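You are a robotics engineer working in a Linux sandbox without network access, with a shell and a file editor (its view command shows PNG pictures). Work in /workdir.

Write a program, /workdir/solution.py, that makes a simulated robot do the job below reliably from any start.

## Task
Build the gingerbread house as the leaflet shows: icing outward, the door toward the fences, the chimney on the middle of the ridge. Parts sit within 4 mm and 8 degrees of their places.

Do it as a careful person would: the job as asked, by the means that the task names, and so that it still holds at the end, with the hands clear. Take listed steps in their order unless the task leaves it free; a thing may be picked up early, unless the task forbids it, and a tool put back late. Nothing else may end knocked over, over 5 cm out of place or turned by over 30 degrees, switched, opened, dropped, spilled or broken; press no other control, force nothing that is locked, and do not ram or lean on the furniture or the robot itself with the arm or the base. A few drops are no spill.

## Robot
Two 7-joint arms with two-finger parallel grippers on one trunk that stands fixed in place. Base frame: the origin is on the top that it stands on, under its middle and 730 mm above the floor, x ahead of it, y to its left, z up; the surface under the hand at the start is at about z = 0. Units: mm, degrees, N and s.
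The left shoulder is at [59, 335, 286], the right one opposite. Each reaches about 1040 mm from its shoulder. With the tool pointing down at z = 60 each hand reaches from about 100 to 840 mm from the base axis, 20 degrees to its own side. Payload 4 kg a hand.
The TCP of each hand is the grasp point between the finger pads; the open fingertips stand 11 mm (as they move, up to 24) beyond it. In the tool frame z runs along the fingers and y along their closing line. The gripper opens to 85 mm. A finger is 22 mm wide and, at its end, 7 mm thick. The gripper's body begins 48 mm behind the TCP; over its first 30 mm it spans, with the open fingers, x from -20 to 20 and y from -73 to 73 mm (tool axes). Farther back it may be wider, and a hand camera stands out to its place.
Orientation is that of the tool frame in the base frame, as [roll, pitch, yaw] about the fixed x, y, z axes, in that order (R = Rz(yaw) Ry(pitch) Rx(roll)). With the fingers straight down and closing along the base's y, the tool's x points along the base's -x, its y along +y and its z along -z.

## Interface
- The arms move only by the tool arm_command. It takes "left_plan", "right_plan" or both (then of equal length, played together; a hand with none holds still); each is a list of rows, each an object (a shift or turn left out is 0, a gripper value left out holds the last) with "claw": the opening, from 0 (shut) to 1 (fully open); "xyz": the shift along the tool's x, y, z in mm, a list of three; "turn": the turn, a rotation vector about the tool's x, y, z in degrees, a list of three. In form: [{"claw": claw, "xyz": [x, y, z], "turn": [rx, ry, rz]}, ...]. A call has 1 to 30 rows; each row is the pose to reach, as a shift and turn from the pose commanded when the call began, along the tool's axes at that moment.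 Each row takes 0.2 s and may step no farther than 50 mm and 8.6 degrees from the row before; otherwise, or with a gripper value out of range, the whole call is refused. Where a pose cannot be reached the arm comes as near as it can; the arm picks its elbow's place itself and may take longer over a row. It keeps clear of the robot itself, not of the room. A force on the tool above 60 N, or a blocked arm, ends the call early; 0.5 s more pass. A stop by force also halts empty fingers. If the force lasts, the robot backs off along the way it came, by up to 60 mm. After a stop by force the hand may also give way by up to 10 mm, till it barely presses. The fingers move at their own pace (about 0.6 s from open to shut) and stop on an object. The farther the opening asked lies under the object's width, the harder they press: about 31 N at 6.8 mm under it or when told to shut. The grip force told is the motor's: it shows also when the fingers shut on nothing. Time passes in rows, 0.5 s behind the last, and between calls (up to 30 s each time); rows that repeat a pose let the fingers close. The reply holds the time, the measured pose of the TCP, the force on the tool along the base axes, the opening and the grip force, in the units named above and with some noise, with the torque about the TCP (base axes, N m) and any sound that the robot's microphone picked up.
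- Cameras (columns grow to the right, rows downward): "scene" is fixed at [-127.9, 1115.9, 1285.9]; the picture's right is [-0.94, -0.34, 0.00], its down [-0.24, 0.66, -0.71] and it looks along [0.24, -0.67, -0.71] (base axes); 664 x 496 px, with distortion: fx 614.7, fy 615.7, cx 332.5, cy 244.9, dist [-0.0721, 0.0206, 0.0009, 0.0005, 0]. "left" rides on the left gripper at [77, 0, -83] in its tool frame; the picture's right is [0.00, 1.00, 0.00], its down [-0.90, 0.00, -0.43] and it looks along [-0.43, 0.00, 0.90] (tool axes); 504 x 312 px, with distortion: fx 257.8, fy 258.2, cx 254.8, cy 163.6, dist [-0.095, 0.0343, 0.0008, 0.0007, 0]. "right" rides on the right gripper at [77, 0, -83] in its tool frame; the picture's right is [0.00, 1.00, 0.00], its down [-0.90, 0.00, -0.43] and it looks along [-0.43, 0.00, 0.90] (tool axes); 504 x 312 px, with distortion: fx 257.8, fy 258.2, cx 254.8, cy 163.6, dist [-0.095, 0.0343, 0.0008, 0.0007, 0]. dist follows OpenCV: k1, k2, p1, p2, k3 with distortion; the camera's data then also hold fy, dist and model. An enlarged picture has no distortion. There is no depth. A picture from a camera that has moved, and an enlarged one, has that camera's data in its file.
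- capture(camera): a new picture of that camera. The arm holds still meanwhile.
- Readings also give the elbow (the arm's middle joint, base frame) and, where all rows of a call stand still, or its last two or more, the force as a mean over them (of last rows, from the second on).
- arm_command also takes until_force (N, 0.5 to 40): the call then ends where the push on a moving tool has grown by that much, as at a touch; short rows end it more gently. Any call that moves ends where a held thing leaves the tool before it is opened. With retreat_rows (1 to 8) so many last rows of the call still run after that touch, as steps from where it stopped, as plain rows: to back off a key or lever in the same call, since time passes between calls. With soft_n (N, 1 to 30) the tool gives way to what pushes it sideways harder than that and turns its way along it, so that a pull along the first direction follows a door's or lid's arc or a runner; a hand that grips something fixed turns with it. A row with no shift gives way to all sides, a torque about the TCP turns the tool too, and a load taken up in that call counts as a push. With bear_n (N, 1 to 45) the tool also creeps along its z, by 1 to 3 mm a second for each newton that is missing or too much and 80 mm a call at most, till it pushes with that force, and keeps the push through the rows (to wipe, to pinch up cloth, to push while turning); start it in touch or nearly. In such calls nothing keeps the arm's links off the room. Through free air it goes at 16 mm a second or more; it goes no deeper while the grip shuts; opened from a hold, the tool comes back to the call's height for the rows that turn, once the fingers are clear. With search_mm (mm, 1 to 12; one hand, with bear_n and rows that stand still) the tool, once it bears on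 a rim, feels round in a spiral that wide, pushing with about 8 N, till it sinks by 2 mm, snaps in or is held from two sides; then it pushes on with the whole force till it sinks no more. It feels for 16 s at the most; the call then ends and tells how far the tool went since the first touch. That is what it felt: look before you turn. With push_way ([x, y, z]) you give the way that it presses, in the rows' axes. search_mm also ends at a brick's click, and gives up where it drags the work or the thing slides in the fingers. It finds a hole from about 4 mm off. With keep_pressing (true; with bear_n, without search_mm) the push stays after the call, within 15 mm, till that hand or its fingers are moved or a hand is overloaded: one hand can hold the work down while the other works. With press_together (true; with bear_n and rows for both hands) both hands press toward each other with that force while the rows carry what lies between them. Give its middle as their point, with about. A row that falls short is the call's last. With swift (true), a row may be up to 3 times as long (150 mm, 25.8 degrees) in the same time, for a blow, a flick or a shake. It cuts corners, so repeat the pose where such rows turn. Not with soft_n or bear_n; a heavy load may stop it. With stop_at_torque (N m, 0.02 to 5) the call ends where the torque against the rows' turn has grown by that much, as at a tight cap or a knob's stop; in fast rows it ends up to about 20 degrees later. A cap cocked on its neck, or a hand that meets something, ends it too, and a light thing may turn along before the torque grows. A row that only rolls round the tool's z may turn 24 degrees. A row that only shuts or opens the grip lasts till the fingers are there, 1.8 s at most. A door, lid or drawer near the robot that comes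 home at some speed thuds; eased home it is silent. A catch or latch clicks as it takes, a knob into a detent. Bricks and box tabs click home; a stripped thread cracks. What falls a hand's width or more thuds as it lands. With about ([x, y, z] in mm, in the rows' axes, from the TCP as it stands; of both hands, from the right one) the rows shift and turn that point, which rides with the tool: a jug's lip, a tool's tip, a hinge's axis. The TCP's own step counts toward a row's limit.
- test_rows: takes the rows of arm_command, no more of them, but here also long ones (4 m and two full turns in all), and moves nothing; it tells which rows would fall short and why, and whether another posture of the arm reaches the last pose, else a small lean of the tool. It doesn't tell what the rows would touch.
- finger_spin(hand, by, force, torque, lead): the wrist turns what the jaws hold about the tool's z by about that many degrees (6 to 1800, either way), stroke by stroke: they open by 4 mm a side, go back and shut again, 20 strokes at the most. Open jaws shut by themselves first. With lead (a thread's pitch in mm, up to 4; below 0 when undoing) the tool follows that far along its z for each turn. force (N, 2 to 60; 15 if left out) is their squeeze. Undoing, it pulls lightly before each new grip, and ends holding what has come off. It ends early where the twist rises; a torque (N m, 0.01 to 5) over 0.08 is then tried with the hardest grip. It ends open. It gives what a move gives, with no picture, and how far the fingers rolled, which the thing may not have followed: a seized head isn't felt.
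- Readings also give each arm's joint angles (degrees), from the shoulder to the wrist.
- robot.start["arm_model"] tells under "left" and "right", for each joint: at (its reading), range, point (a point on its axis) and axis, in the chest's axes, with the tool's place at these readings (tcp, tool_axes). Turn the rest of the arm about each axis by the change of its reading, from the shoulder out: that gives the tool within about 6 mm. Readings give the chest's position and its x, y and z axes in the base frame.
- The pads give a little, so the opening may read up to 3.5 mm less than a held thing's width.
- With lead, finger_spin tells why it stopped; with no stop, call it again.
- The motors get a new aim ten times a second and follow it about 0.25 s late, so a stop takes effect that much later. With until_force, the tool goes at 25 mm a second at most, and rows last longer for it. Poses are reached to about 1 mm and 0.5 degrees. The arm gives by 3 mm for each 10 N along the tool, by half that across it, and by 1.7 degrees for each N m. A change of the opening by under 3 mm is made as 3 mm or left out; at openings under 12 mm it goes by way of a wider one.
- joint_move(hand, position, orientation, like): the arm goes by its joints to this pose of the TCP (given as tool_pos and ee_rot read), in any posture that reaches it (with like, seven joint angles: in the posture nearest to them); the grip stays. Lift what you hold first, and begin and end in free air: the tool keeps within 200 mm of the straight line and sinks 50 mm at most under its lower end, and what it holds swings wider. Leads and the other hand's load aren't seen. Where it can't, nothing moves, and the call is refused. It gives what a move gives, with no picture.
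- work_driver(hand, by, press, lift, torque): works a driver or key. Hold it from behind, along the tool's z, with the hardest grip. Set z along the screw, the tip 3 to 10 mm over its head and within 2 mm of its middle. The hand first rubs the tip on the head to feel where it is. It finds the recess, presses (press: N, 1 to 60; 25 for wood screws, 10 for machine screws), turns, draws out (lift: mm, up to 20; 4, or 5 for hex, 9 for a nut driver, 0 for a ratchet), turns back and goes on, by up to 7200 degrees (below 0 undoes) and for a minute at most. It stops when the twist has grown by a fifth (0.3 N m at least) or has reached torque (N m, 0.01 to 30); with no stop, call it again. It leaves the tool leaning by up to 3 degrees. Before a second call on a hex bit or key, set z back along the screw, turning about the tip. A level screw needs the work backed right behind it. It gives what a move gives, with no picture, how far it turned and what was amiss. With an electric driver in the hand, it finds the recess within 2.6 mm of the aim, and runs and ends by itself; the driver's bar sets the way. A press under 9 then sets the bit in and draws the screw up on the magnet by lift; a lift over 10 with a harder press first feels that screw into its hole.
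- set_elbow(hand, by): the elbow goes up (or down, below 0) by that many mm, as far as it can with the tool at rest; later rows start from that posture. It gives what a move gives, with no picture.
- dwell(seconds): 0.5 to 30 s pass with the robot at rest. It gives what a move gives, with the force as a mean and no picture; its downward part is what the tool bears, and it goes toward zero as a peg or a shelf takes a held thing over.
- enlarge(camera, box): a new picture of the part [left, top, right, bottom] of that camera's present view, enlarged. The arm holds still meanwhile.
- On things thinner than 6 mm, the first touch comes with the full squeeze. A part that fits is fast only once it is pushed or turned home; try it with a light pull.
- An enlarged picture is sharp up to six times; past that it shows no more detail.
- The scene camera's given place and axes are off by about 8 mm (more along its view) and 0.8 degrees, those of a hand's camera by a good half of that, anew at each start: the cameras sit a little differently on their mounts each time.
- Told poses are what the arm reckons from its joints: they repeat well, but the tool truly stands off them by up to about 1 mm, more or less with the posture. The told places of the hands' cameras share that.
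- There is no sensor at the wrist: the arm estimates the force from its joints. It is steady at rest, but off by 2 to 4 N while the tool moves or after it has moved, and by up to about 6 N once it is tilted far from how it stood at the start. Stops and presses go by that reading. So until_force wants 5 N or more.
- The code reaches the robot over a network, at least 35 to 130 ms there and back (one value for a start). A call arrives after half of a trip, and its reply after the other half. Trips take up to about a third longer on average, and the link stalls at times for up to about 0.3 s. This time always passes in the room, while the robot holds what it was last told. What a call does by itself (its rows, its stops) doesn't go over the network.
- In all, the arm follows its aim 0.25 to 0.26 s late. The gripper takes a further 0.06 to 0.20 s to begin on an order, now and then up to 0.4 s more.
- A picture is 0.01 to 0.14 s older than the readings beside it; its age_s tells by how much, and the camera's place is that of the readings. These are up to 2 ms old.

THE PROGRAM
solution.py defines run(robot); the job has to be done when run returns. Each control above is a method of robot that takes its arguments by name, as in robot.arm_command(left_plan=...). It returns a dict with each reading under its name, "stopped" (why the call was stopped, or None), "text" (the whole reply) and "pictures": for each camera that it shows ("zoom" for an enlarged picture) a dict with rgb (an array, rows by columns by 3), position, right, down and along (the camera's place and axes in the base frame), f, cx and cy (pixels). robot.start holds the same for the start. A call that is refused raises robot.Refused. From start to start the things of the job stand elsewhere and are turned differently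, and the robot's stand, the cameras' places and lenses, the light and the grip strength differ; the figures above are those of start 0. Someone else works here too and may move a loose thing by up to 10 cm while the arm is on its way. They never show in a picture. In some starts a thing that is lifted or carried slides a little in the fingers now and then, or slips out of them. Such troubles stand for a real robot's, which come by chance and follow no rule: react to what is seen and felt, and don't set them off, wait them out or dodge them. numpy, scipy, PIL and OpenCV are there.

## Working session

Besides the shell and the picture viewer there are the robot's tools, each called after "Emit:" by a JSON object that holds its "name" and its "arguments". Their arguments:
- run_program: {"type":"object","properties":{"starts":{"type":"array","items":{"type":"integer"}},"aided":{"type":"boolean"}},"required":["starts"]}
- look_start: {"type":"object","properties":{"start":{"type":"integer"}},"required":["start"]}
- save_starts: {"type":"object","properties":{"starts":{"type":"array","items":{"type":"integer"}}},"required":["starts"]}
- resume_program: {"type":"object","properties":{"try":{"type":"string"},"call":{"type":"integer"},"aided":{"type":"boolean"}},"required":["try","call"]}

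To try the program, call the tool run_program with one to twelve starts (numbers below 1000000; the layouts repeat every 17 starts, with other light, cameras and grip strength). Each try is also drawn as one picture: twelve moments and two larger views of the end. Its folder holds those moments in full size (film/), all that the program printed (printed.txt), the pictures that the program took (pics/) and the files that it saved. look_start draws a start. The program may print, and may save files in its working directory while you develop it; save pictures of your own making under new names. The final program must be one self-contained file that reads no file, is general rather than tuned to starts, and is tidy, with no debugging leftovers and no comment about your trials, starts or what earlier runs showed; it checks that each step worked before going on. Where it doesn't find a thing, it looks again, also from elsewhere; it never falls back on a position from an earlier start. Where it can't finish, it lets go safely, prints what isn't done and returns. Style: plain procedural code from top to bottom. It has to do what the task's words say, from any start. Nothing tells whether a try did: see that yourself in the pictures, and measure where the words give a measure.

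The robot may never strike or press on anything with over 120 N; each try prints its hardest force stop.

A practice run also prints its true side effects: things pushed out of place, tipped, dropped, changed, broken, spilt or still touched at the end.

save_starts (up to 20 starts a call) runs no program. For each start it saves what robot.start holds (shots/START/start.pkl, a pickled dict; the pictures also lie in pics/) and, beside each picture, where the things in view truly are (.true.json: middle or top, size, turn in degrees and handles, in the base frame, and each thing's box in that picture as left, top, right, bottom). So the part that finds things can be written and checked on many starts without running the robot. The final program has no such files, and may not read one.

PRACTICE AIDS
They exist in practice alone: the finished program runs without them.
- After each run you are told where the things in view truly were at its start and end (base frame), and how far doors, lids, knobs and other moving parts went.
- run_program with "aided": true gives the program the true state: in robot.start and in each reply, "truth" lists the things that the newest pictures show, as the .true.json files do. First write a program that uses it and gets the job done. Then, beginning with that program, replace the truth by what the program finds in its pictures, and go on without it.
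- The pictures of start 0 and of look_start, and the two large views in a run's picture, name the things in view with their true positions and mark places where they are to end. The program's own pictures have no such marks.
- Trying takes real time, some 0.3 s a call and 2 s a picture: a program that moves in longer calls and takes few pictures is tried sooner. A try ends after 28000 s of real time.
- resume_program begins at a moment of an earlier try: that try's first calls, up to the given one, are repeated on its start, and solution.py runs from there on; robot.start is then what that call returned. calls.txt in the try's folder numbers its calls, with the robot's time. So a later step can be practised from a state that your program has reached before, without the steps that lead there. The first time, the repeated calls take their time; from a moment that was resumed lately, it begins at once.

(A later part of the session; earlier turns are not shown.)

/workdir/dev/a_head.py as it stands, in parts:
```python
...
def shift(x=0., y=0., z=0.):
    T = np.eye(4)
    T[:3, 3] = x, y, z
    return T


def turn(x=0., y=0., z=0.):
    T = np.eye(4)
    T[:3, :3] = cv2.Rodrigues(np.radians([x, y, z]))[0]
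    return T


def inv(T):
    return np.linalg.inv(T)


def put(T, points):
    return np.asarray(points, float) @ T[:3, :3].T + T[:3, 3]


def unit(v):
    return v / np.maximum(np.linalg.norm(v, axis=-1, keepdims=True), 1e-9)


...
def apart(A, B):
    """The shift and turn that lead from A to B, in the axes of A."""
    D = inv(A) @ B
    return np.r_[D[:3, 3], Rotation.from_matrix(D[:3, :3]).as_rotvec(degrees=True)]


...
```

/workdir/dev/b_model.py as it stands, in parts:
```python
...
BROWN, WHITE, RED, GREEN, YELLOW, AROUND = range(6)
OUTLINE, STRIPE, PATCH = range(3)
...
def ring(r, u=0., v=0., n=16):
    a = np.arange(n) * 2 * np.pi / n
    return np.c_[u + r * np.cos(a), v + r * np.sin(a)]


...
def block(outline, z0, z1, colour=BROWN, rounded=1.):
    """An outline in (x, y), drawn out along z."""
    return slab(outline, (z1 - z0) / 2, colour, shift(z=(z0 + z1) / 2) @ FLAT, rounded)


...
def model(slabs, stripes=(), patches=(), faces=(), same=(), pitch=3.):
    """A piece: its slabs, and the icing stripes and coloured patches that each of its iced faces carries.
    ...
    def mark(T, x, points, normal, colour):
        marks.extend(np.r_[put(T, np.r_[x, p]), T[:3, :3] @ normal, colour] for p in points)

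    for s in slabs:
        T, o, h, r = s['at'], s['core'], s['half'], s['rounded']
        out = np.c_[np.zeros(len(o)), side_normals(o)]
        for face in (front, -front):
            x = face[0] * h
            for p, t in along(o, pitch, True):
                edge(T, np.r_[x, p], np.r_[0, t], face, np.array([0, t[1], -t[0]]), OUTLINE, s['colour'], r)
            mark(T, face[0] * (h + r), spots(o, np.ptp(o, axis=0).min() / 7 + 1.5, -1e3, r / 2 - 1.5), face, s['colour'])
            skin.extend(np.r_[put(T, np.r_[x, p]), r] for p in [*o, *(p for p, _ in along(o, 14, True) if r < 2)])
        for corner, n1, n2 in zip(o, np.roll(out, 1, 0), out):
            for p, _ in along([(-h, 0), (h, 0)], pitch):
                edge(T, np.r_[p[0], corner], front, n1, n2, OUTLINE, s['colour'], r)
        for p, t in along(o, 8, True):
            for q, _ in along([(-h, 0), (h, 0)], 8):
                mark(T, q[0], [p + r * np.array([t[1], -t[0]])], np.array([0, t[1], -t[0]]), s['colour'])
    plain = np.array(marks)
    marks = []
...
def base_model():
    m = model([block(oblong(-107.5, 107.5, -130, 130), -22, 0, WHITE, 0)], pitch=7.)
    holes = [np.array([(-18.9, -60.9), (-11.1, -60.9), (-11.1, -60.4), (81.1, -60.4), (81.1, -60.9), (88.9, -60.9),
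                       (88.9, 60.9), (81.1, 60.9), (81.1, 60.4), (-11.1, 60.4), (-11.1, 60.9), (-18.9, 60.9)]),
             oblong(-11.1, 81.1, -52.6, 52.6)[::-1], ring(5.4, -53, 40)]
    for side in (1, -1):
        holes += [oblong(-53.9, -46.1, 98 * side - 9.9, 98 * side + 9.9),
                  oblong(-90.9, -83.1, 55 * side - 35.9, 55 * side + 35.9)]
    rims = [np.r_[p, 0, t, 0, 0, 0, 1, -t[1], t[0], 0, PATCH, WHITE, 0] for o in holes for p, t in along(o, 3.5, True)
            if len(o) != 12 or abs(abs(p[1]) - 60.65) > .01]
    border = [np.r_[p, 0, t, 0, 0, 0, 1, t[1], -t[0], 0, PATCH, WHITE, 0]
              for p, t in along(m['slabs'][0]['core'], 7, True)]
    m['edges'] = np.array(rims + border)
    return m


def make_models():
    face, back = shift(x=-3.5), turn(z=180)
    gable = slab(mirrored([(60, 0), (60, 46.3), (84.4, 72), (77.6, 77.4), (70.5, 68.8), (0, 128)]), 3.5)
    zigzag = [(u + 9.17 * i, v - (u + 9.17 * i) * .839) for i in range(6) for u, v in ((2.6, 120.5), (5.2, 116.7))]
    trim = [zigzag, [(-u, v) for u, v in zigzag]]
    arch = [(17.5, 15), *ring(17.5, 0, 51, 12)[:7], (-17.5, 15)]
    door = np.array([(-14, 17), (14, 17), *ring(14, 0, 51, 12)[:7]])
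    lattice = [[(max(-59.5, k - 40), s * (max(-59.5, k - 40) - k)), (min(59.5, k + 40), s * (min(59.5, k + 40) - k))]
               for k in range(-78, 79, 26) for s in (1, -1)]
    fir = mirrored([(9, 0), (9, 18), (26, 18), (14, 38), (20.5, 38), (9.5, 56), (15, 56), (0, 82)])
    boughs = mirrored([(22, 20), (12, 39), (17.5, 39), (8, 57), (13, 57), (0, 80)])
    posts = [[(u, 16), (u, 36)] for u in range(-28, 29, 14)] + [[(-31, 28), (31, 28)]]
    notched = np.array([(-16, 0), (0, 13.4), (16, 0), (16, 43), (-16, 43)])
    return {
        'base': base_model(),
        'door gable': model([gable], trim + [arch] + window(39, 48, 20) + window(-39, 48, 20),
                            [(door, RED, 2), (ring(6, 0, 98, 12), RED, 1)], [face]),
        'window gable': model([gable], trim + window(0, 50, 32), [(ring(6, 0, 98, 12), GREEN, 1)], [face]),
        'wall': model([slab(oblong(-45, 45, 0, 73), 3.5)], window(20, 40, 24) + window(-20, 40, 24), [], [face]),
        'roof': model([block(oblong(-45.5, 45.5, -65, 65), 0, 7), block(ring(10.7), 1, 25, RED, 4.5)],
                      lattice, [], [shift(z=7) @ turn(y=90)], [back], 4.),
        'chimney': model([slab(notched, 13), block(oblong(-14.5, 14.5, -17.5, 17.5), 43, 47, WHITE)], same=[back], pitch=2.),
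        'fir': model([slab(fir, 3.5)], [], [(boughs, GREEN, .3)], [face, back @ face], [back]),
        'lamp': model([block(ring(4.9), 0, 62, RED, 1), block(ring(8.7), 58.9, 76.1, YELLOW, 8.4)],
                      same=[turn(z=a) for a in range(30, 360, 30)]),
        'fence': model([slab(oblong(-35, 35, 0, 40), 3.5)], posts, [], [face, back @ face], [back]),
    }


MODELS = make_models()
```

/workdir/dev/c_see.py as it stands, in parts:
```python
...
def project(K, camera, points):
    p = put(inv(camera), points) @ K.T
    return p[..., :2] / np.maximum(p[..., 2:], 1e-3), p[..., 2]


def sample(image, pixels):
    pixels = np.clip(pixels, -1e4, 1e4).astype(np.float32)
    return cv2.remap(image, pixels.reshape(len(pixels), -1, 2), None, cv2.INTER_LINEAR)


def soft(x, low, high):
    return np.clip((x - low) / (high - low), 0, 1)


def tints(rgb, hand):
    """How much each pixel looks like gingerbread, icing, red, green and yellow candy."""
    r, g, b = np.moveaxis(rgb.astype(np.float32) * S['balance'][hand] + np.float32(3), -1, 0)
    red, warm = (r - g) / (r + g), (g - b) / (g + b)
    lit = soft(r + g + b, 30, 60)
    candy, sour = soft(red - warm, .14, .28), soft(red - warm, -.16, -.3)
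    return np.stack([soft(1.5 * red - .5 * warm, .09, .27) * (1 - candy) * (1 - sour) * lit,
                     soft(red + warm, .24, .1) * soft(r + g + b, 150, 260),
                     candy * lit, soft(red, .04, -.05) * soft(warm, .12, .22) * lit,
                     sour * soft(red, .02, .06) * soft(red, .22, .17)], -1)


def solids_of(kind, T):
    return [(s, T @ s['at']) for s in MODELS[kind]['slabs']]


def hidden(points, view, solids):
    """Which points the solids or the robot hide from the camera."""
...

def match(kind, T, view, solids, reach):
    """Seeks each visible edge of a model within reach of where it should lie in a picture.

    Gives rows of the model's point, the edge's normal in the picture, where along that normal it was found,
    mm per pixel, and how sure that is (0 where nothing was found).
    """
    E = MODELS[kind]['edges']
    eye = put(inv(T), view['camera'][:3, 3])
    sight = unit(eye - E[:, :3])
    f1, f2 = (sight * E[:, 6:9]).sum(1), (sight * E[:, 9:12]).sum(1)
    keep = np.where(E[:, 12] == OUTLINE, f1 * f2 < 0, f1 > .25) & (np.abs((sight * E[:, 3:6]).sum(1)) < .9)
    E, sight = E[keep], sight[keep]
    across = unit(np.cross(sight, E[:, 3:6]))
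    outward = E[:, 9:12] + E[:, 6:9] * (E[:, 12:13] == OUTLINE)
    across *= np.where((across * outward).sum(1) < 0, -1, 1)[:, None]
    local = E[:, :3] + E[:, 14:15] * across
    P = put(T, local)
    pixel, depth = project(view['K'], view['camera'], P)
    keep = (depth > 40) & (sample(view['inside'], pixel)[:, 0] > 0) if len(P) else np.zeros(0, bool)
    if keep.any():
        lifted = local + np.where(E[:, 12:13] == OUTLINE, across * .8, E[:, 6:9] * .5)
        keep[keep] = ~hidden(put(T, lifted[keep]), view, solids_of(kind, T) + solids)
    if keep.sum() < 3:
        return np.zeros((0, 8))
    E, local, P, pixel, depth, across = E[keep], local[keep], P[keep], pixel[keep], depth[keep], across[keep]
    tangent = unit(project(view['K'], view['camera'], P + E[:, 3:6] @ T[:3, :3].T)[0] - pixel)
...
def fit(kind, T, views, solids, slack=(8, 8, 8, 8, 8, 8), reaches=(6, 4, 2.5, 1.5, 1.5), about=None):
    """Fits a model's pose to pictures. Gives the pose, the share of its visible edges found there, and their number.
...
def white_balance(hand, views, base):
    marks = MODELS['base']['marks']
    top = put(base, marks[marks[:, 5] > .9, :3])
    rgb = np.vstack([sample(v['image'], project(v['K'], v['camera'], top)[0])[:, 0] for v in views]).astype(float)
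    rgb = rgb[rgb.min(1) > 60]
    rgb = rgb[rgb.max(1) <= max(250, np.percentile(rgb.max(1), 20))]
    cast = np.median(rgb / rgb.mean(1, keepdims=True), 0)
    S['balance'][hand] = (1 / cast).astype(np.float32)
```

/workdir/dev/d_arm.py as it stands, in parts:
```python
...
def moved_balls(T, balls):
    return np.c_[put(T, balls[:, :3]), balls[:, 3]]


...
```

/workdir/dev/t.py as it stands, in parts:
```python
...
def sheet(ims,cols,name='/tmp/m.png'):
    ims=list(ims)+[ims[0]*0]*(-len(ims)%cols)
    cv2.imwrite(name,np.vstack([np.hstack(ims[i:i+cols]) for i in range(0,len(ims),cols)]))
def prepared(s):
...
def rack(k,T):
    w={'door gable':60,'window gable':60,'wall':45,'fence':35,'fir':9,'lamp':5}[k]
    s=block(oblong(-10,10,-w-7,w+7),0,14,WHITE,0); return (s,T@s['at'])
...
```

View /tmp/m.png

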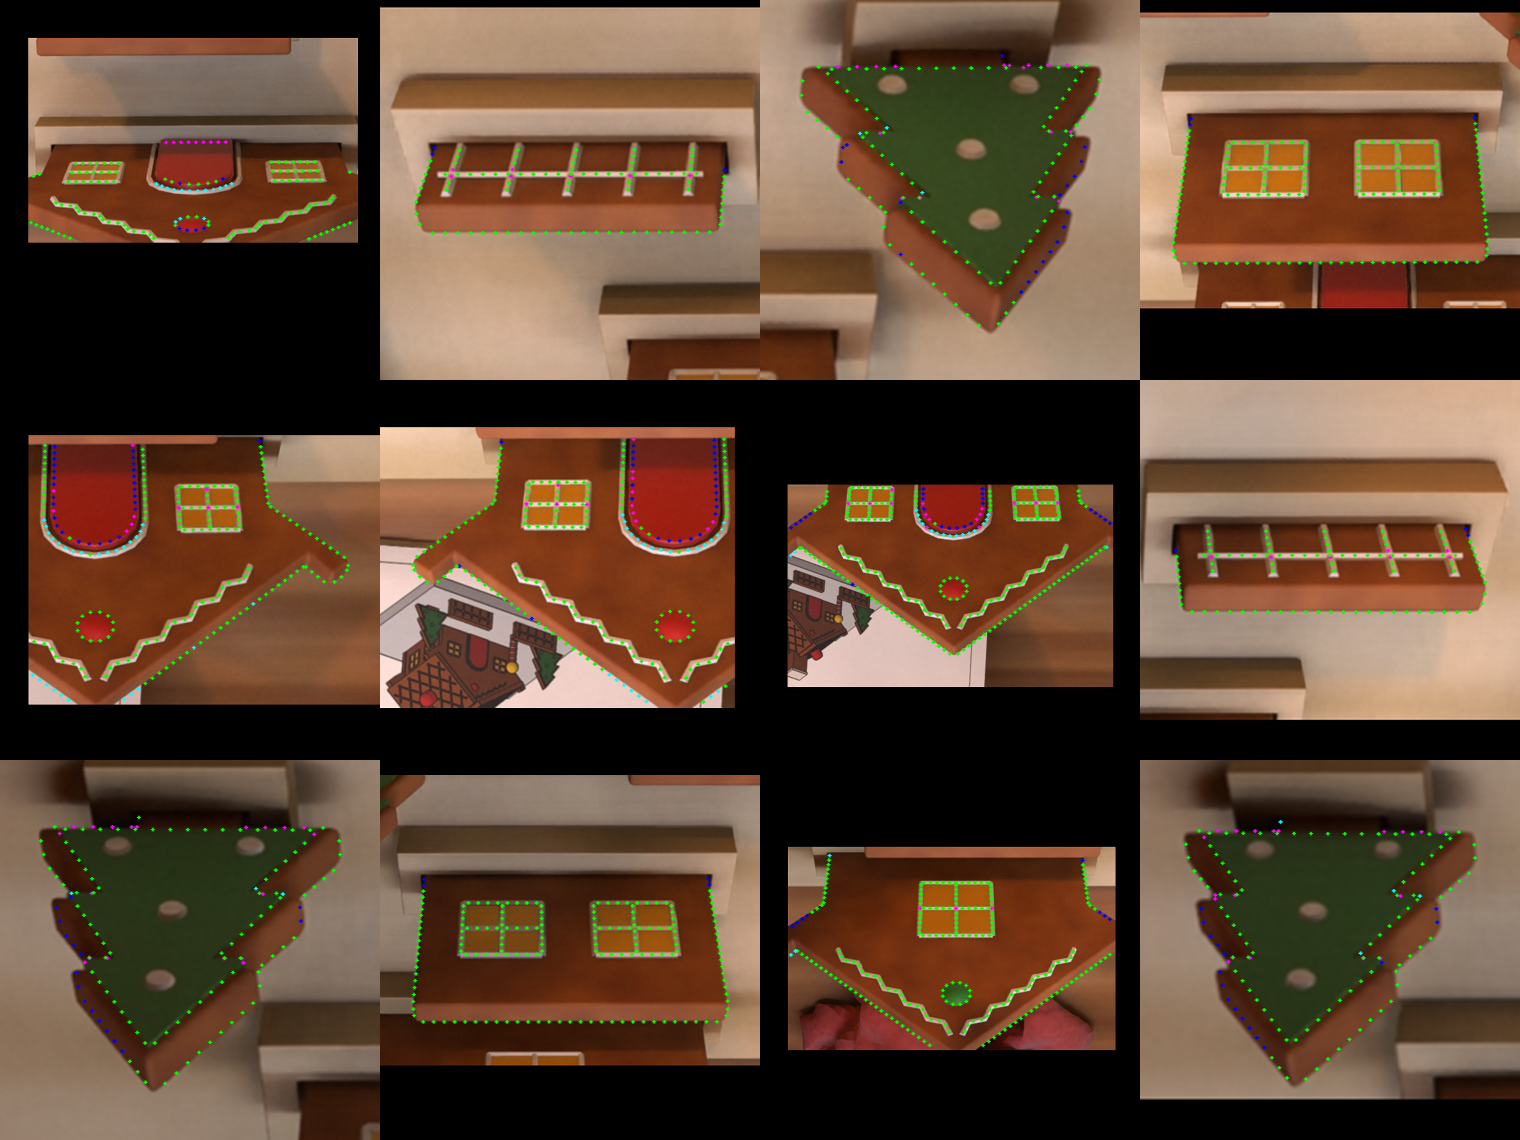

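```bash
cd /workdir; python3 - <<'E'
s=open('dev/b_model.py').read()
s=s.replace("(60, 46.3)","(60, 45.7)").replace("ring(17.5, 0, 51, 12)","ring(17.5, 0, 52, 12)").replace("[(-14, 17), (14, 17), *ring(14, 0, 51, 12)[:7]]","[(-15, 15), (15, 15), *ring(15, 0, 52, 12)[:7]]")
s=s.replace("(26, 18), (14, 38), (20.5, 38), (9.5, 56), (15, 56), (0, 82)","(26, 18), (14.5, 38), (21.3, 38), (10.2, 56), (16, 56), (0, 82.5)")
s=s.replace("""    m['edges'] = np.array(rims + border)
""","""    m['edges'] = np.array(rims + border)
    slots = [np.r_[e[:3] + 3.9 * e[9:12], 0, 0, 1, AROUND] for e in rims[::4]]
    top = [np.r_[e[:3] - 9 * e[9:12], 0, 0, 1, WHITE] for e in rims[::6] + border[::2]]
    m['marks'] = np.array(top + slots + [np.r_[e[:3] + 9 * e[9:12], 0, 0, 1, AROUND] for e in border[::2]])
""")
open('dev/b_model.py','w').write(s)
s=open('dev/c_see.py').read()
a=s.index("    E = MODELS[kind]['edges']\n    eye = put(inv(T)"); b=s.index("    P = put(T, local)\n")
s=s[:a]+"    E, local, across = facing_edges(kind, put(inv(T), view['camera'][:3, 3]))\n"+s[b:]
s=s.replace("def match(kind",'''def facing_edges(kind, eye):
    """The model's edges that show from eye, their places and the way that leads out across each."""
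    E = MODELS[kind]['edges']
    sight = unit(eye - E[:, :3])
    f1, f2 = (sight * E[:, 6:9]).sum(1), (sight * E[:, 9:12]).sum(1)
    keep = np.where(E[:, 12] == OUTLINE, f1 * f2 < 0, f1 > .25) & (np.abs((sight * E[:, 3:6]).sum(1)) < .9)
    E = E[keep]
    across = unit(np.cross(sight[keep], E[:, 3:6]))
    outward = E[:, 9:12] + E[:, 6:9] * (E[:, 12:13] == OUTLINE)
    across *= np.where((across * outward).sum(1) < 0, -1, 1)[:, None]
    return E, E[:, :3] + E[:, 14:15] * across, across


def match(kind''')
s=s.replace("top = put(base, marks[marks[:, 5] > .9, :3])","top = put(base, marks[marks[:, 6] == WHITE, :3])")
s+='''
def tint_map(view):
    """The tints of a picture at half its size; thin pale lines count as icing."""
    if 'tints' not in view:
        rgb = cv2.pyrDown(view['image'])
        t = tints(rgb, view['hand'])
        blue = np.log(rgb[..., 2] + np.float32(12))
        size = int(view['K'][0, 0] / 170) * 2 + 1
        line = soft(cv2.morphologyEx(blue, cv2.MORPH_TOPHAT, np.ones((size, size), np.uint8)), .12, .55)
        t[..., WHITE] = np.maximum(t[..., WHITE], cv2.dilate(line, np.ones((2, 2), np.uint8)) * (1 - t[..., RED]))
        t *= view['inside'][::2, ::2, None]
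        view['tints'] = cv2.GaussianBlur(t.astype(np.float32), (0, 0), view['K'][0, 0] / 600)
    return view['tints']


def template(kind, T, eye):
    """Points, tints and weights that give a high sum where the model stands as T."""
    eye = put(inv(T), eye)
    marks = MODELS[kind]['marks']
    marks = marks[(unit(eye - marks[:, :3]) * marks[:, 3:6]).sum(1) > .15]
    E, local, across = facing_edges(kind, eye)
    rim = np.c_[local + 5 * across, E[:, 13]][E[:, 12] == OUTLINE][::2]
    rows = [np.zeros((0, 5))]
    for colour in set(marks[:, 6]) - {AROUND}:
        own = marks[marks[:, 6] == colour, :3]
        rest = np.vstack([rim[rim[:, 3] == colour, :3], marks[marks[:, 6] != colour, :3]])
        for points, weight in ((own, 1), (rest, -1)):
            points = points[::len(points) // 70 + 1]
            if len(points):
                rows.append(np.c_[points, np.tile([colour, weight * min(1, len(own) / 12) / len(points)], (len(points), 1))])
    rows = np.vstack(rows)
    return put(T, rows[:, :3]), rows[:, 3].astype(int), rows[:, 4].astype(np.float32)


def sweep(kind, rests, views, region, count):
    """Slides a model over region (x0, x1, y0, y1) in each of its resting poses; gives the likeliest poses."""
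    cell, n = 3., 50
    pad = int(MODELS[kind]['radius'] / cell) + 5
    hits = []
    for x0 in np.arange(region[0], region[1], n * cell):
        for y0 in np.arange(region[2], region[3], n * cell):
            middle = shift(x0 + n * cell / 2, y0 + n * cell / 2)
            score = np.zeros((len(rests), n, n), np.float32)
            for v in views:
                onto = np.diag([.5, .5, 1]) @ v['K'] @ inv(v['camera'])[:3]
                corners = put(middle, np.c_[ring(60, n=6), np.full(6, 30)])
                pixel, depth = project(v['K'], v['camera'], corners)
                if not (sample(v['inside'], pixel)[:, 0] * (depth > 50) * (depth < 600)).any():
                    continue
                shapes = [template(kind, middle @ T, v['camera'][:3, 3]) for T in rests]
                cells = [np.round((p - middle[:3, 3]) / cell).astype(int) for p, _, _ in shapes]
                levels = np.unique(np.concatenate([c[:, 2] for c in cells]))
                planes = [onto @ [[cell, 0, x0 - pad * cell], [0, cell, y0 - pad * cell], [0, 0, z * cell], [0, 0, 1]] for z in levels]
                stack = np.array([cv2.warpPerspective(tint_map(v), H, (n + 2 * pad,) * 2, flags=cv2.INTER_LINEAR | cv2.WARP_INVERSE_MAP)
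                                  for H in planes]).transpose(0, 3, 1, 2).copy()
                windows = np.lib.stride_tricks.sliding_window_view(stack, (n, n), (2, 3))
                for k, (c, (_, colour, weight)) in enumerate(zip(cells, shapes)):
                    j, i = (c[:, :2] + pad).clip(0, 2 * pad).T
                    score[k] += np.einsum('m,mij->ij', weight, windows[np.searchsorted(levels, c[:, 2]), colour, i, j])
            best = score.max(0)
            for i, j in np.argwhere((best == cv2.dilate(best, np.ones((7, 7), np.uint8))) & (best > .15)):
                hits.append((best[i, j], shift(x0 + j * cell, y0 + i * cell) @ rests[score[:, i, j].argmax()]))
    return sorted(hits, key=lambda h: -h[0])[:count]


def looks_right(kind, T, views, solids):
    """How well the colours in the pictures agree with a model at this pose, from 0 to 1."""
    marks = MODELS[kind]['marks']
    marks = marks[marks[:, 6] != AROUND]
    points, seen = put(T, marks[:, :3] + .6 * marks[:, 3:6]), []
    for v in views:
        pixel, depth = project(v['K'], v['camera'], points)
        ok = (unit(v['camera'][:3, 3] - points) * (marks[:, 3:6] @ T[:3, :3].T)).sum(1) > .3
        ok &= (depth > 40) & (sample(v['inside'], pixel)[:, 0] > 0)
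        if ok.any():
            ok[ok] = ~hidden(points[ok], v, solids_of(kind, T) + solids)
        if ok.any():
            colour = marks[ok, 6].astype(int)
            seen.append(np.c_[colour, sample(tint_map(v), pixel[ok] / 2)[np.arange(ok.sum()), 0, colour]])
    seen = np.vstack(seen + [np.zeros((0, 2))])
    shares = [soft(seen[seen[:, 0] == c, 1].mean(), .03, .45) for c in range(AROUND) if (seen[:, 0] == c).sum() > 7]
    return float(np.prod(shares) ** .5) if shares else 0.


def resting(kind, tip, floor, yaws):
    """Poses of a model tipped by `tip`, on a floor, with its middle over the origin, one for each yaw."""
    m = MODELS[kind]
    skin = moved_balls(tip, m['skin'])
    rest = shift(*-put(tip, m['mid'])[:2], floor - (skin[:, 2] - skin[:, 3]).min()) @ tip
    return [turn(z=yaw) @ rest for yaw in yaws]

'''
open('dev/c_see.py','w').write(s)
E
cat > /tmp/t6.py <<'E'
exec(open('/workdir/dev/t.py').read())
I=np.eye(4)
for s in map(int,sys.argv[1:]):
    V,P,B=prepared(s); U=[v for v in V if v['tag'] in('over','top','side') or v['tag']=='cal' and v is [w for w in V if w['hand']==v['hand']][1]]
    U=[v for i,v in enumerate(U) if i%5!=3]
    reg=(90,520,-460,460); print('== start',s,len(U))
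    t0=time.time(); h=sweep('base',resting('base',I,12,range(0,360,6)),[V[0]],(160,460,-150,150),3); print('base',[(round(float(a),2),apart(B,T)[[0,1,5]].round().tolist()) for a,T in h],'%.1fs'%(time.time()-t0))
    for k in ('door gable','window gable','wall','fir','fence','lamp','roof','chimney'):
        t0=time.time()
        if k=='roof': R=resting(k,I,8,range(0,180,5))
        elif k=='chimney': R=resting(k,I,12,range(0,180,15))+resting(k,turn(x=90),0,range(0,360,15))
        else: R=resting(k,I,12,[0])
        h=sweep(k,R,U,reg,6); t1=time.time(); o=[]
        for a,T in h:
            sol=solids_of('base',B)
            T2,sh,n=fit(k,T,U,sol,slack=(8,8,6,8,8,8) if k in('roof','chimney') else (8,8,.5,.5,.5,3)); lk=looks_right(k,T2,U,sol)
            d=min(np.linalg.norm(put(T2,MODELS[k]['mid'])-t['centre']) for kk,TT,t in P if kk==k)
            o.append('%.1f/%.2f/%.2f'%(a,sh,lk)+('[%.1f]'%d if d<20 else ''))
        print('%-12s'%k,' '.join(o),'%.0f+%.0fs'%(t1-t0,time.time()-t1))
E
python3 /tmp/t6.py 5 10
```

```text
== start 5 8
base [(0.28, [-2.0, 0.0, 0.0]), (0.21, [13.0, 27.0, -90.0]), (0.21, [13.0, 30.0, -90.0])] 0.1s
door gable   7.1/0.59/1.00[2.2] 2.3/0.09/0.00 2.0/0.40/0.00 1.9/0.06/0.21 1.8/0.08/0.42 1.7/0.07/0.00 2+1s
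window gable 7.8/0.63/1.00[0.7] 3.4/0.50/0.00 2.8/0.62/1.00[0.8] 1.8/0.11/0.00 1.8/0.11/0.00 1.6/0.12/0.00 1+1s
wall         4.8/0.63/1.00[0.9] 4.3/0.57/1.00[1.1] 2.6/0.27/1.00 2.6/0.25/1.00 2.6/0.20/1.00 2.5/0.25/0.97 1+1s
fir          3.5/0.40/1.00[1.0] 3.5/0.48/1.00[1.0] 3.2/0.48/1.00[1.0] 2.3/0.13/0.00 2.2/0.14/0.00 2.0/0.15/0.00 1+1s
fence        3.6/0.61/1.00[0.9] 3.5/0.64/1.00[1.1] 2.8/0.42/1.00[13.3] 2.6/0.43/0.96[14.8] 2.5/0.47/0.97[13.0] 2.3/0.20/1.00 0+1s
lamp         2.6/0.10/0.00 1.9/0.28/0.00 1.7/0.11/0.00 1.4/0.24/0.19[1.2] 1.0/0.02/0.00 0.8/0.04/0.00 1+1s
roof         9.4/0.74/1.00[1.7] 5.8/0.75/1.00[1.2] 3.5/0.04/0.34 2.9/0.08/0.79 2.9/0.50/0.53 2.6/0.38/0.00 3+2s
chimney      5.2/0.24/1.00 4.7/0.30/1.00 3.8/0.17/0.88 3.8/0.28/1.00 3.8/0.14/0.76 3.4/0.21/0.92 2+1s
== start 10 8
base [(0.3, [-1.0, 0.0, 180.0]), (0.21, [14.0, 24.0, -90.0]), (0.2, [29.0, 0.0, 180.0])] 0.1s
door gable   7.4/0.47/1.00[1.0] 2.1/0.11/0.00 2.0/0.27/0.00 1.9/0.15/0.59 1.6/0.09/0.00 1.4/0.22/0.00 2+1s
window gable 7.3/0.46/1.00[1.3] 3.8/0.41/0.00 2.5/0.21/0.68[8.0] 1.9/0.13/0.00 1.7/0.02/0.00 1.4/0.20/0.00 1+1s
wall         4.7/0.49/1.00[1.6] 4.4/0.46/1.00[1.3] 2.8/0.21/0.96 2.5/0.22/0.97 2.5/0.18/1.00 2.4/0.18/1.00 1+1s
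fir          3.3/0.31/1.00[0.6] 2.7/0.34/1.00[0.8] 2.6/0.34/1.00[0.8] 1.7/0.14/0.00 1.7/0.16/0.00 1.6/0.14/0.00 1+1s
fence        3.6/0.45/1.00[1.2] 3.6/0.50/1.00[0.8] 3.1/0.30/1.00[13.2] 2.8/0.31/0.96[15.0] 2.7/0.30/0.98[14.6] 2.7/0.33/0.94[14.0] 0+1s
lamp         2.3/0.12/0.00 2.0/0.17/0.00 1.9/0.09/0.00 1.4/0.19/0.13[0.7] 0.9/0.02/0.00 0.9/0.03/0.00 0+1s
roof         5.9/0.60/1.00[1.3] 5.4/0.65/1.00[0.8] 2.7/0.10/0.79 2.4/0.07/0.72 2.1/0.12/0.72 2.0/0.44/0.38 3+1s
chimney      4.0/0.12/0.76 4.0/0.15/0.80 3.7/0.11/1.00 3.7/0.25/0.71 3.7/0.14/0.75 3.6/0.08/0.00 2+1s
```

```bash
cd /workdir; python3 - <<'E'
s=open('dev/c_see.py').read()
s=s.replace("""        t[..., WHITE] = np.maximum(t[..., WHITE], cv2.dilate""","""        t[..., WHITE] *= soft(cv2.morphologyEx(blue, cv2.MORPH_BLACKHAT, np.ones((2 * size + 1,) * 2, np.uint8)), .3, .1)
        t[..., WHITE] = np.maximum(t[..., WHITE], cv2.dilate""")
s=s.replace("def template(kind",'''def unexplained(view, solids):
    """The tints of a picture, blanked where the solids show."""
    mask = np.ones(tint_map(view).shape[:2], np.uint8)
    for s, T in solids:
        ends = [project(view['K'], view['camera'], put(T, np.c_[np.full(len(s['core']), x), s['core']])) for x in s['box'][:, 0]]
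        depth = min(d.min() for _, d in ends)
        if depth > 30:
            a, b = (np.round(p / 2).astype(np.int32) for p, _ in ends)
            for shape in [a, b, *np.stack([a, np.roll(a, 1, 0), np.roll(b, 1, 0), b], 1)]:
                cv2.fillPoly(mask, [shape], 0)
                cv2.polylines(mask, [shape], True, 0, int((s['rounded'] + 1) * view['K'][0, 0] / depth) + 1)
    return tint_map(view) * mask[..., None]


def template(kind''')
s=s.replace("def sweep(kind, rests, views, region, count):","def sweep(kind, rests, views, solids, region, count):")
s=s.replace("    hits = []\n    for x0","    hits, maps = [], [unexplained(v, solids) for v in views]\n    for x0")
s=s.replace("            for v in views:\n                onto","            for v, tint in zip(views, maps):\n                onto").replace("cv2.warpPerspective(tint_map(v), H","cv2.warpPerspective(tint, H")
s=s.replace("""    return sorted(hits, key=lambda h: -h[0])[:count]""","""    kept = []
    for score, T in sorted(hits, key=lambda h: -h[0]):
        if len(kept) < count and all(np.linalg.norm(put(T, MODELS[kind]['mid']) - put(K, MODELS[kind]['mid'])) > 10 for _, K in kept):
            kept.append((score, T))
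    return kept""")
open('dev/c_see.py','w').write(s)
E
cat > /tmp/t7.py <<'E'
exec(open('/workdir/dev/t.py').read())
ims=[]
pal=np.array([[20,70,150],[255,255,255],[0,0,255],[0,255,0],[0,255,255]],np.float32)
for s,i in((5,5),(10,13),(10,14),(10,0),(16,5),(0,6)):
    V,P,B=prepared(s); v=V[i]; t=unexplained(v,[x for k,T,_ in P if k in('wall',) for x in solids_of(k,T)])
    ims.append(np.clip(t@pal,0,255).astype(np.uint8))
sheet(ims,3)
E
python3 /tmp/t7.py
```

```text
(no output)
```

View /tmp/m.png

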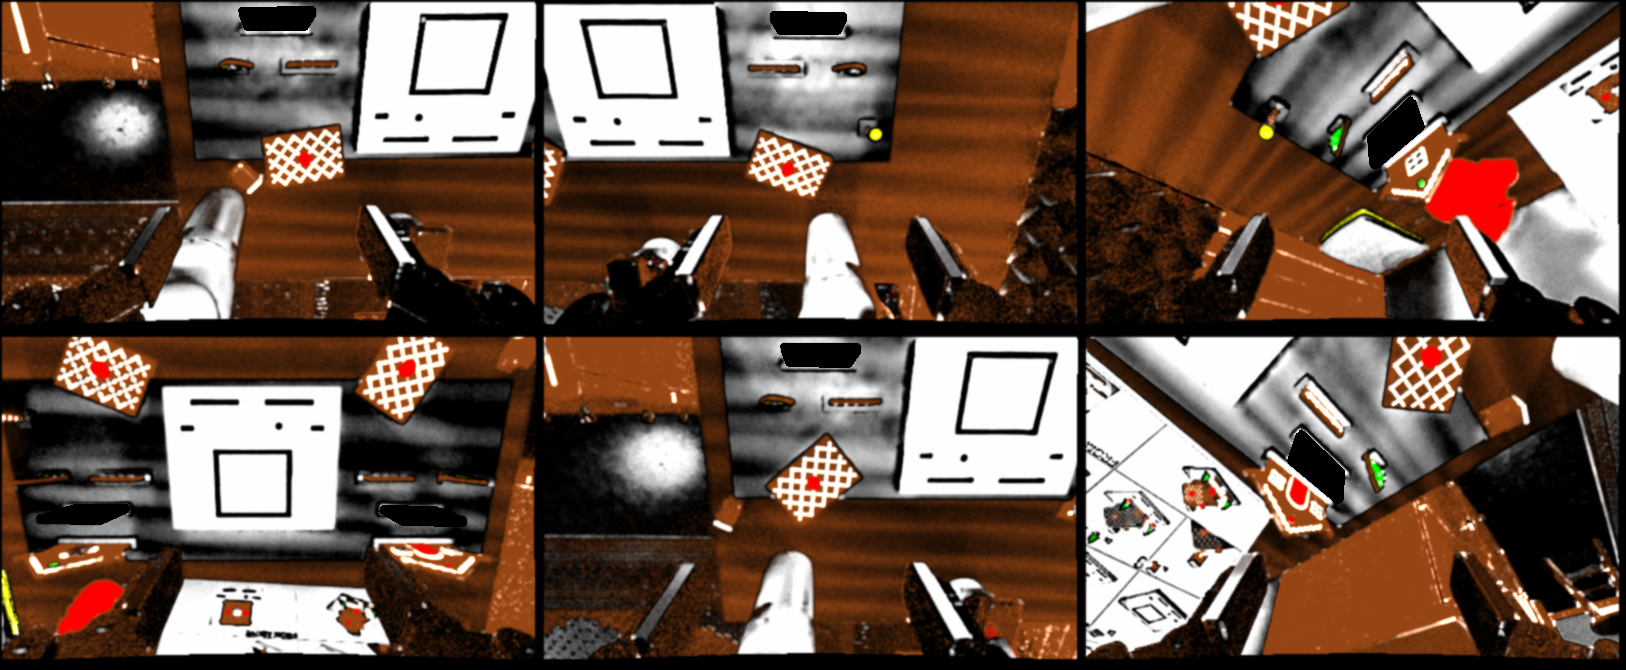

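```bash
cd /workdir; python3 - <<'E'
s=open('dev/c_see.py').read()
s=s.replace("soft(red + warm, .24, .1)","soft(red + warm, .2, .08)")
open('dev/c_see.py','w').write(s)
s=open('dev/b_model.py').read()
s=s.replace("""    return {
        'base'""","""    lamp = model([block(ring(4.9), 0, 62, RED), block(ring(8.7), 58.9, 76.1, YELLOW, 8.4)],
                 same=[turn(z=a) for a in range(30, 360, 30)])
    lamp['marks'][lamp['marks'][:, 6] == RED, 6] = WHITE
    return {
        'base'""")
a=s.index("        'lamp': model("); b=s.index("        'fence': model(")
s=s[:a]+"        'lamp': lamp,\n"+s[b:]
open('dev/b_model.py','w').write(s)
E
cat > /tmp/t6.py <<'E'
exec(open('/workdir/dev/t.py').read())
I=np.eye(4)
for s in map(int,sys.argv[1:]):
    V,P,B=prepared(s); U=[v for v in V if v['tag'] in('over','top','side') or v['tag']=='cal' and v is [w for w in V if w['hand']==v['hand']][1]]
    U=[v for i,v in enumerate(U) if i%5!=3]
    reg=(90,520,-460,460); t0=time.time()
    h=sweep('base',resting('base',I,12,range(0,360,4)),[V[0]],[],(160,460,-150,150),2); print('== start',s,'base',[(round(float(a),2),apart(B,T)[[0,1,5]].round().tolist()) for a,T in h])
    known=[]; line=''
    for k,cnt in (('roof',2),('wall',2),('door gable',1),('window gable',1),('fir',2),('lamp',1),('fence',2),('chimney',1)):
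        if k=='roof': R=resting(k,I,8,range(0,180,5))
        elif k=='chimney': R=resting(k,I,12,range(0,180,15))+resting(k,turn(x=90),0,range(0,360,15))
        else: R=resting(k,I,12,[0,180])
        h=sweep(k,R,U,known,reg,cnt+3); o=[]
        for a,T in h:
            sol=solids_of('base',B)+known+([rack(k,T)] if k not in('roof','chimney') else [])
            T2,sh,n=fit(k,T,U,sol,slack=(8,8,6,8,8,8) if k in('roof','chimney') else (8,8,.5,.5,.5,3)); lk=looks_right(k,T2,U,sol)
            d=min(np.linalg.norm(put(T2,MODELS[k]['mid'])-t['centre']) for kk,TT,t in P if kk==k)
            o.append((a*sh*lk,d,T2))
        o.sort(key=lambda x:-x[0])
        for q,d,T in o[:cnt]: known+=solids_of(k,T)
        line+=' | '+k[:4]+' '+' '.join('%.1f'%q+('[%.0f]'%d if d<20 else '') for q,d,T in o[:cnt+1])
    print(line,'%.0fs'%(time.time()-t0))
E
python3 /tmp/t6.py 0 1 2 5 > /tmp/o1 & python3 /tmp/t6.py 10 11 12 16; wait; cat /tmp/o1
```

```text
== start 10 base [(0.89, [-1.0, 0.0, 0.0]), (0.52, [68.0, 0.0, 180.0])]
 | roof 3.6[1] 3.5[1] 0.2 | wall 2.9[2] 2.6[1] 0.8 | door 4.1[1] 1.7 | wind 4.2[1] 0.9[1] | fir 1.2[1] 1.0[1] 0.0 | lamp 0.0 0.0 | fenc 2.5[1] 2.3[1] 1.2[13] | chim 0.4 0.4 20s
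== start 11 base [(0.93, [1.0, 1.0, 0.0]), (0.47, [70.0, 1.0, 180.0])]
 | roof 7.4[2] 5.5[1] 1.0 | wall 3.5[1] 3.5[2] 1.0 | door 5.2[1] 1.9 | wind 5.6[1] 0.0 | fir 1.9[1] 1.4[1] 0.0 | lamp 0.0 0.0 | fenc 2.9[1] 2.7[1] 1.7[12] | chim 1.2 0.3 19s
== start 12 base [(0.84, [2.0, 0.0, 0.0]), (0.49, [68.0, 0.0, 180.0])]
 | roof 4.9[2] 3.5[1] 0.2 | wall 3.3[3] 3.1[2] 0.8 | door 4.6[1] 2.0 | wind 4.9[3] 0.8[4] | fir 1.1[3] 1.1[2] 0.0 | lamp 0.0 0.0 | fenc 2.6[2] 1.9[3] 1.1[15] | chim 5.2[4] 0.3 19s
== start 16 base [(0.88, [2.0, 1.0, 0.0]), (0.5, [71.0, 1.0, 180.0])]
 | roof 5.4[1] 3.8[1] 0.2 | wall 3.2[1] 3.1[1] 0.8 | door 4.5[2] 1.9 | wind 5.0[1] 0.0 | fir 1.6[1] 1.1[1] 0.0 | lamp 0.0 0.0 | fenc 2.8[0] 2.6[1] 1.5[14] | chim 0.5 0.5 19s
== start 0 base [(0.83, [2.0, 0.0, 0.0]), (0.43, [68.0, 0.0, 180.0])]
 | roof 5.5[1] 5.0[1] 0.2 | wall 4.4[1] 3.0[1] 1.1 | door 5.1[2] 1.6 | wind 3.8[2] 1.0[3] | fir 1.5[1] 1.2[2] 0.0 | lamp 0.0 0.0 | fenc 3.3[1] 2.3[1] 1.6[13] | chim 0.6 0.5 20s
== start 1 base [(0.85, [2.0, 0.0, 0.0]), (0.49, [68.0, 0.0, 180.0])]
 | roof 6.2[2] 5.5[3] 0.0 | wall 4.0[1] 3.2[1] 0.9 | door 4.5[1] 1.8 | wind 4.6[1] 1.3[1] | fir 1.4[1] 1.2[1] 0.0 | lamp 0.0 0.0 | fenc 2.9[0] 2.4[1] 1.4[14] | chim 3.7[1] 0.5 19s
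== start 2 base [(0.89, [-1.0, 0.0, 0.0]), (0.51, [68.0, 0.0, 180.0])]
 | roof 6.2[1] 3.3[2] 0.2 | wall 3.5[2] 2.8[1] 0.9 | door 4.8[4] 1.7 | wind 4.6[1] 1.6[2] | fir 1.1[1] 1.0[2] 0.0 | lamp 0.0 0.0 | fenc 2.5[1] 2.4[0] 1.2[14] | chim 4.7[4] 0.2 19s
== start 5 base [(0.9, [1.0, 0.0, 0.0]), (0.51, [67.0, 0.0, 180.0])]
 | roof 7.0[2] 4.4[1] 0.8 | wall 3.6[1] 3.2[1] 0.9 | door 5.3[2] 2.0 | wind 6.0[1] 2.0[1] | fir 1.8[1] 1.6[1] 0.0 | lamp 0.0 0.0 | fenc 2.9[1] 2.8[1] 1.5[13] | chim 1.3 1.1 19s
```

```bash
cd /workdir; python3 - <<'E'
s=open('dev/b_model.py').read()
s=s.replace("""            skin.extend(np.r_[put(T, np.r_[x, p]), r]""","""            for corner, normal in zip(o, unit(out + face) if r > 2 else []):
                mark(T, x + r * normal[0], [corner + r * normal[1:]], normal, s['colour'])
            skin.extend(np.r_[put(T, np.r_[x, p]), r]""")
open('dev/b_model.py','w').write(s)
E
cat > /tmp/t8.py <<'E'
exec(open('/workdir/dev/t.py').read())
I=np.eye(4); ims=[]
for s in (0,10,11):
    V,P,B=prepared(s); U=[v for v in V if v['tag'] in('over','top','side') or v['tag']=='cal' and v is [w for w in V if w['hand']==v['hand']][1]]
    U=[v for i,v in enumerate(U) if i%5!=3]
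    for k in('lamp','chimney'):
        known=[x for kk,T,t in P if kk not in(k,'base') for x in solids_of(kk,T)]
        t=[t for kk,T,t in P if kk==k][0]; c=t['centre']; print(s,k,c,t['size'],t['yaw'],t['tilt'])
        R=resting(k,I,12,range(0,180,15))+resting(k,turn(x=90),0,range(0,360,15)) if k=='chimney' else resting(k,I,12,[0])
        for reg,n in(((90,520,-460,460),4),((c[0]-75,c[0]+70,c[1]-75,c[1]+70),1)):
          for a,T in sweep(k,R,U,known,reg,n):
            T2,sh,m=fit(k,T,U,known,slack=(8,8,6,8,8,8)); print('   %.2f'%a,put(T,MODELS[k]['mid']).round(),put(T2,MODELS[k]['mid']).round(),'up %.1f'%T[2,2],'%.2f'%sh,m,'%.2f'%looks_right(k,T2,U,known))
E
python3 /tmp/t8.py
```

```text
0 lamp [267.0, -385.0, 50.0] [17.0, 17.0, 76.0] -90.0 0
   4.63 [ 234. -145.   50.] [ 234. -145.   50.] up 1.0 0.00 247 0.00
   4.00 [ 252. -145.   50.] [ 252. -145.   50.] up 1.0 0.00 240 0.00
   3.88 [ 291. -148.   50.] [ 291. -148.   50.] up 1.0 0.00 229 0.00
   3.85 [402. -46.  50.] [402. -46.  50.] up 1.0 0.00 423 0.00
   2.63 [ 267. -382.   50.] [ 266. -384.   50.] up 1.0 0.23 149 1.00
0 chimney [181.0, 346.0, 17.0] [35.0, 29.0, 47.0] 172.0 88
   4.05 [ 210. -163.   17.] [ 210. -163.   18.] up 0.0 0.05 473 0.71
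   4.04 [ 204. -136.   17.] [ 205. -134.   17.] up 0.0 0.11 482 0.76
   3.96 [207. -94.  17.] [210. -93.  17.] up 0.0 0.20 510 0.68
   3.96 [ 204. -109.   17.] [ 204. -107.   16.] up 0.0 0.13 488 0.75
   2.65 [184. 346.  17.] [182. 346.  17.] up 0.0 0.49 317 1.00
10 lamp [267.0, -385.0, 50.0] [17.0, 17.0, 76.0] -90.0 0
   4.61 [ 234. -145.   50.] [ 234. -145.   50.] up 1.0 0.00 252 0.00
   4.15 [ 429. -145.   50.] [ 429. -145.   50.] up 1.0 0.00 290 0.00
   3.95 [ 255. -145.   50.] [ 255. -145.   50.] up 1.0 0.00 246 0.00
   3.95 [228.  86.  50.] [228.  86.  50.] up 1.0 0.00 257 0.00
   2.18 [ 267. -382.   50.] [ 267. -384.   50.] up 1.0 0.19 165 0.75
10 chimney [172.0, 368.0, 17.0] [35.0, 29.0, 47.0] -20.0 88
   4.15 [ 210. -163.   17.] [ 211. -161.   16.] up 0.0 0.08 475 0.78
   4.10 [ 204. -136.   17.] [ 205. -135.   19.] up 0.0 0.12 487 0.79
   3.99 [204. -91.  17.] [204. -93.  16.] up 0.0 0.10 481 0.78
   3.86 [204. -40.  17.] [204. -42.  17.] up 0.0 0.10 481 0.74
   2.15 [166. 368.  35.] [165. 366.  35.] up 1.0 0.16 236 0.81
11 lamp [217.0, -335.0, 50.0] [17.0, 17.0, 76.0] -90.0 0
   4.55 [183. -94.  50.] [183. -94.  50.] up 1.0 0.00 250 0.00
   4.05 [183. 134.  50.] [183. 134.  50.] up 1.0 0.00 271 0.00
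   3.78 [ 378. -103.   50.] [ 378. -103.   50.] up 1.0 0.00 261 0.00
   3.77 [207. 137.  50.] [207. 137.  50.] up 1.0 0.00 239 0.00
   3.37 [ 220. -332.   50.] [ 219. -335.   48.] up 1.0 0.24 200 0.97
11 chimney [355.0, 419.0, 36.0] [35.0, 29.0, 47.0] -160.0 0
   4.71 [507. -43.  17.] [508. -42.  18.] up 0.0 0.26 679 1.00
   4.07 [156. -58.  17.] [158. -59.  15.] up 0.0 0.12 414 0.70
   3.77 [156. -10.  17.] [157. -11.  16.] up 0.0 0.11 397 0.66
   3.47 [156.  59.  17.] [159.  55.  16.] up 0.0 0.15 414 0.50
   3.72 [355. 419.  35.] [354. 418.  36.] up 1.0 0.75 299 1.00
```

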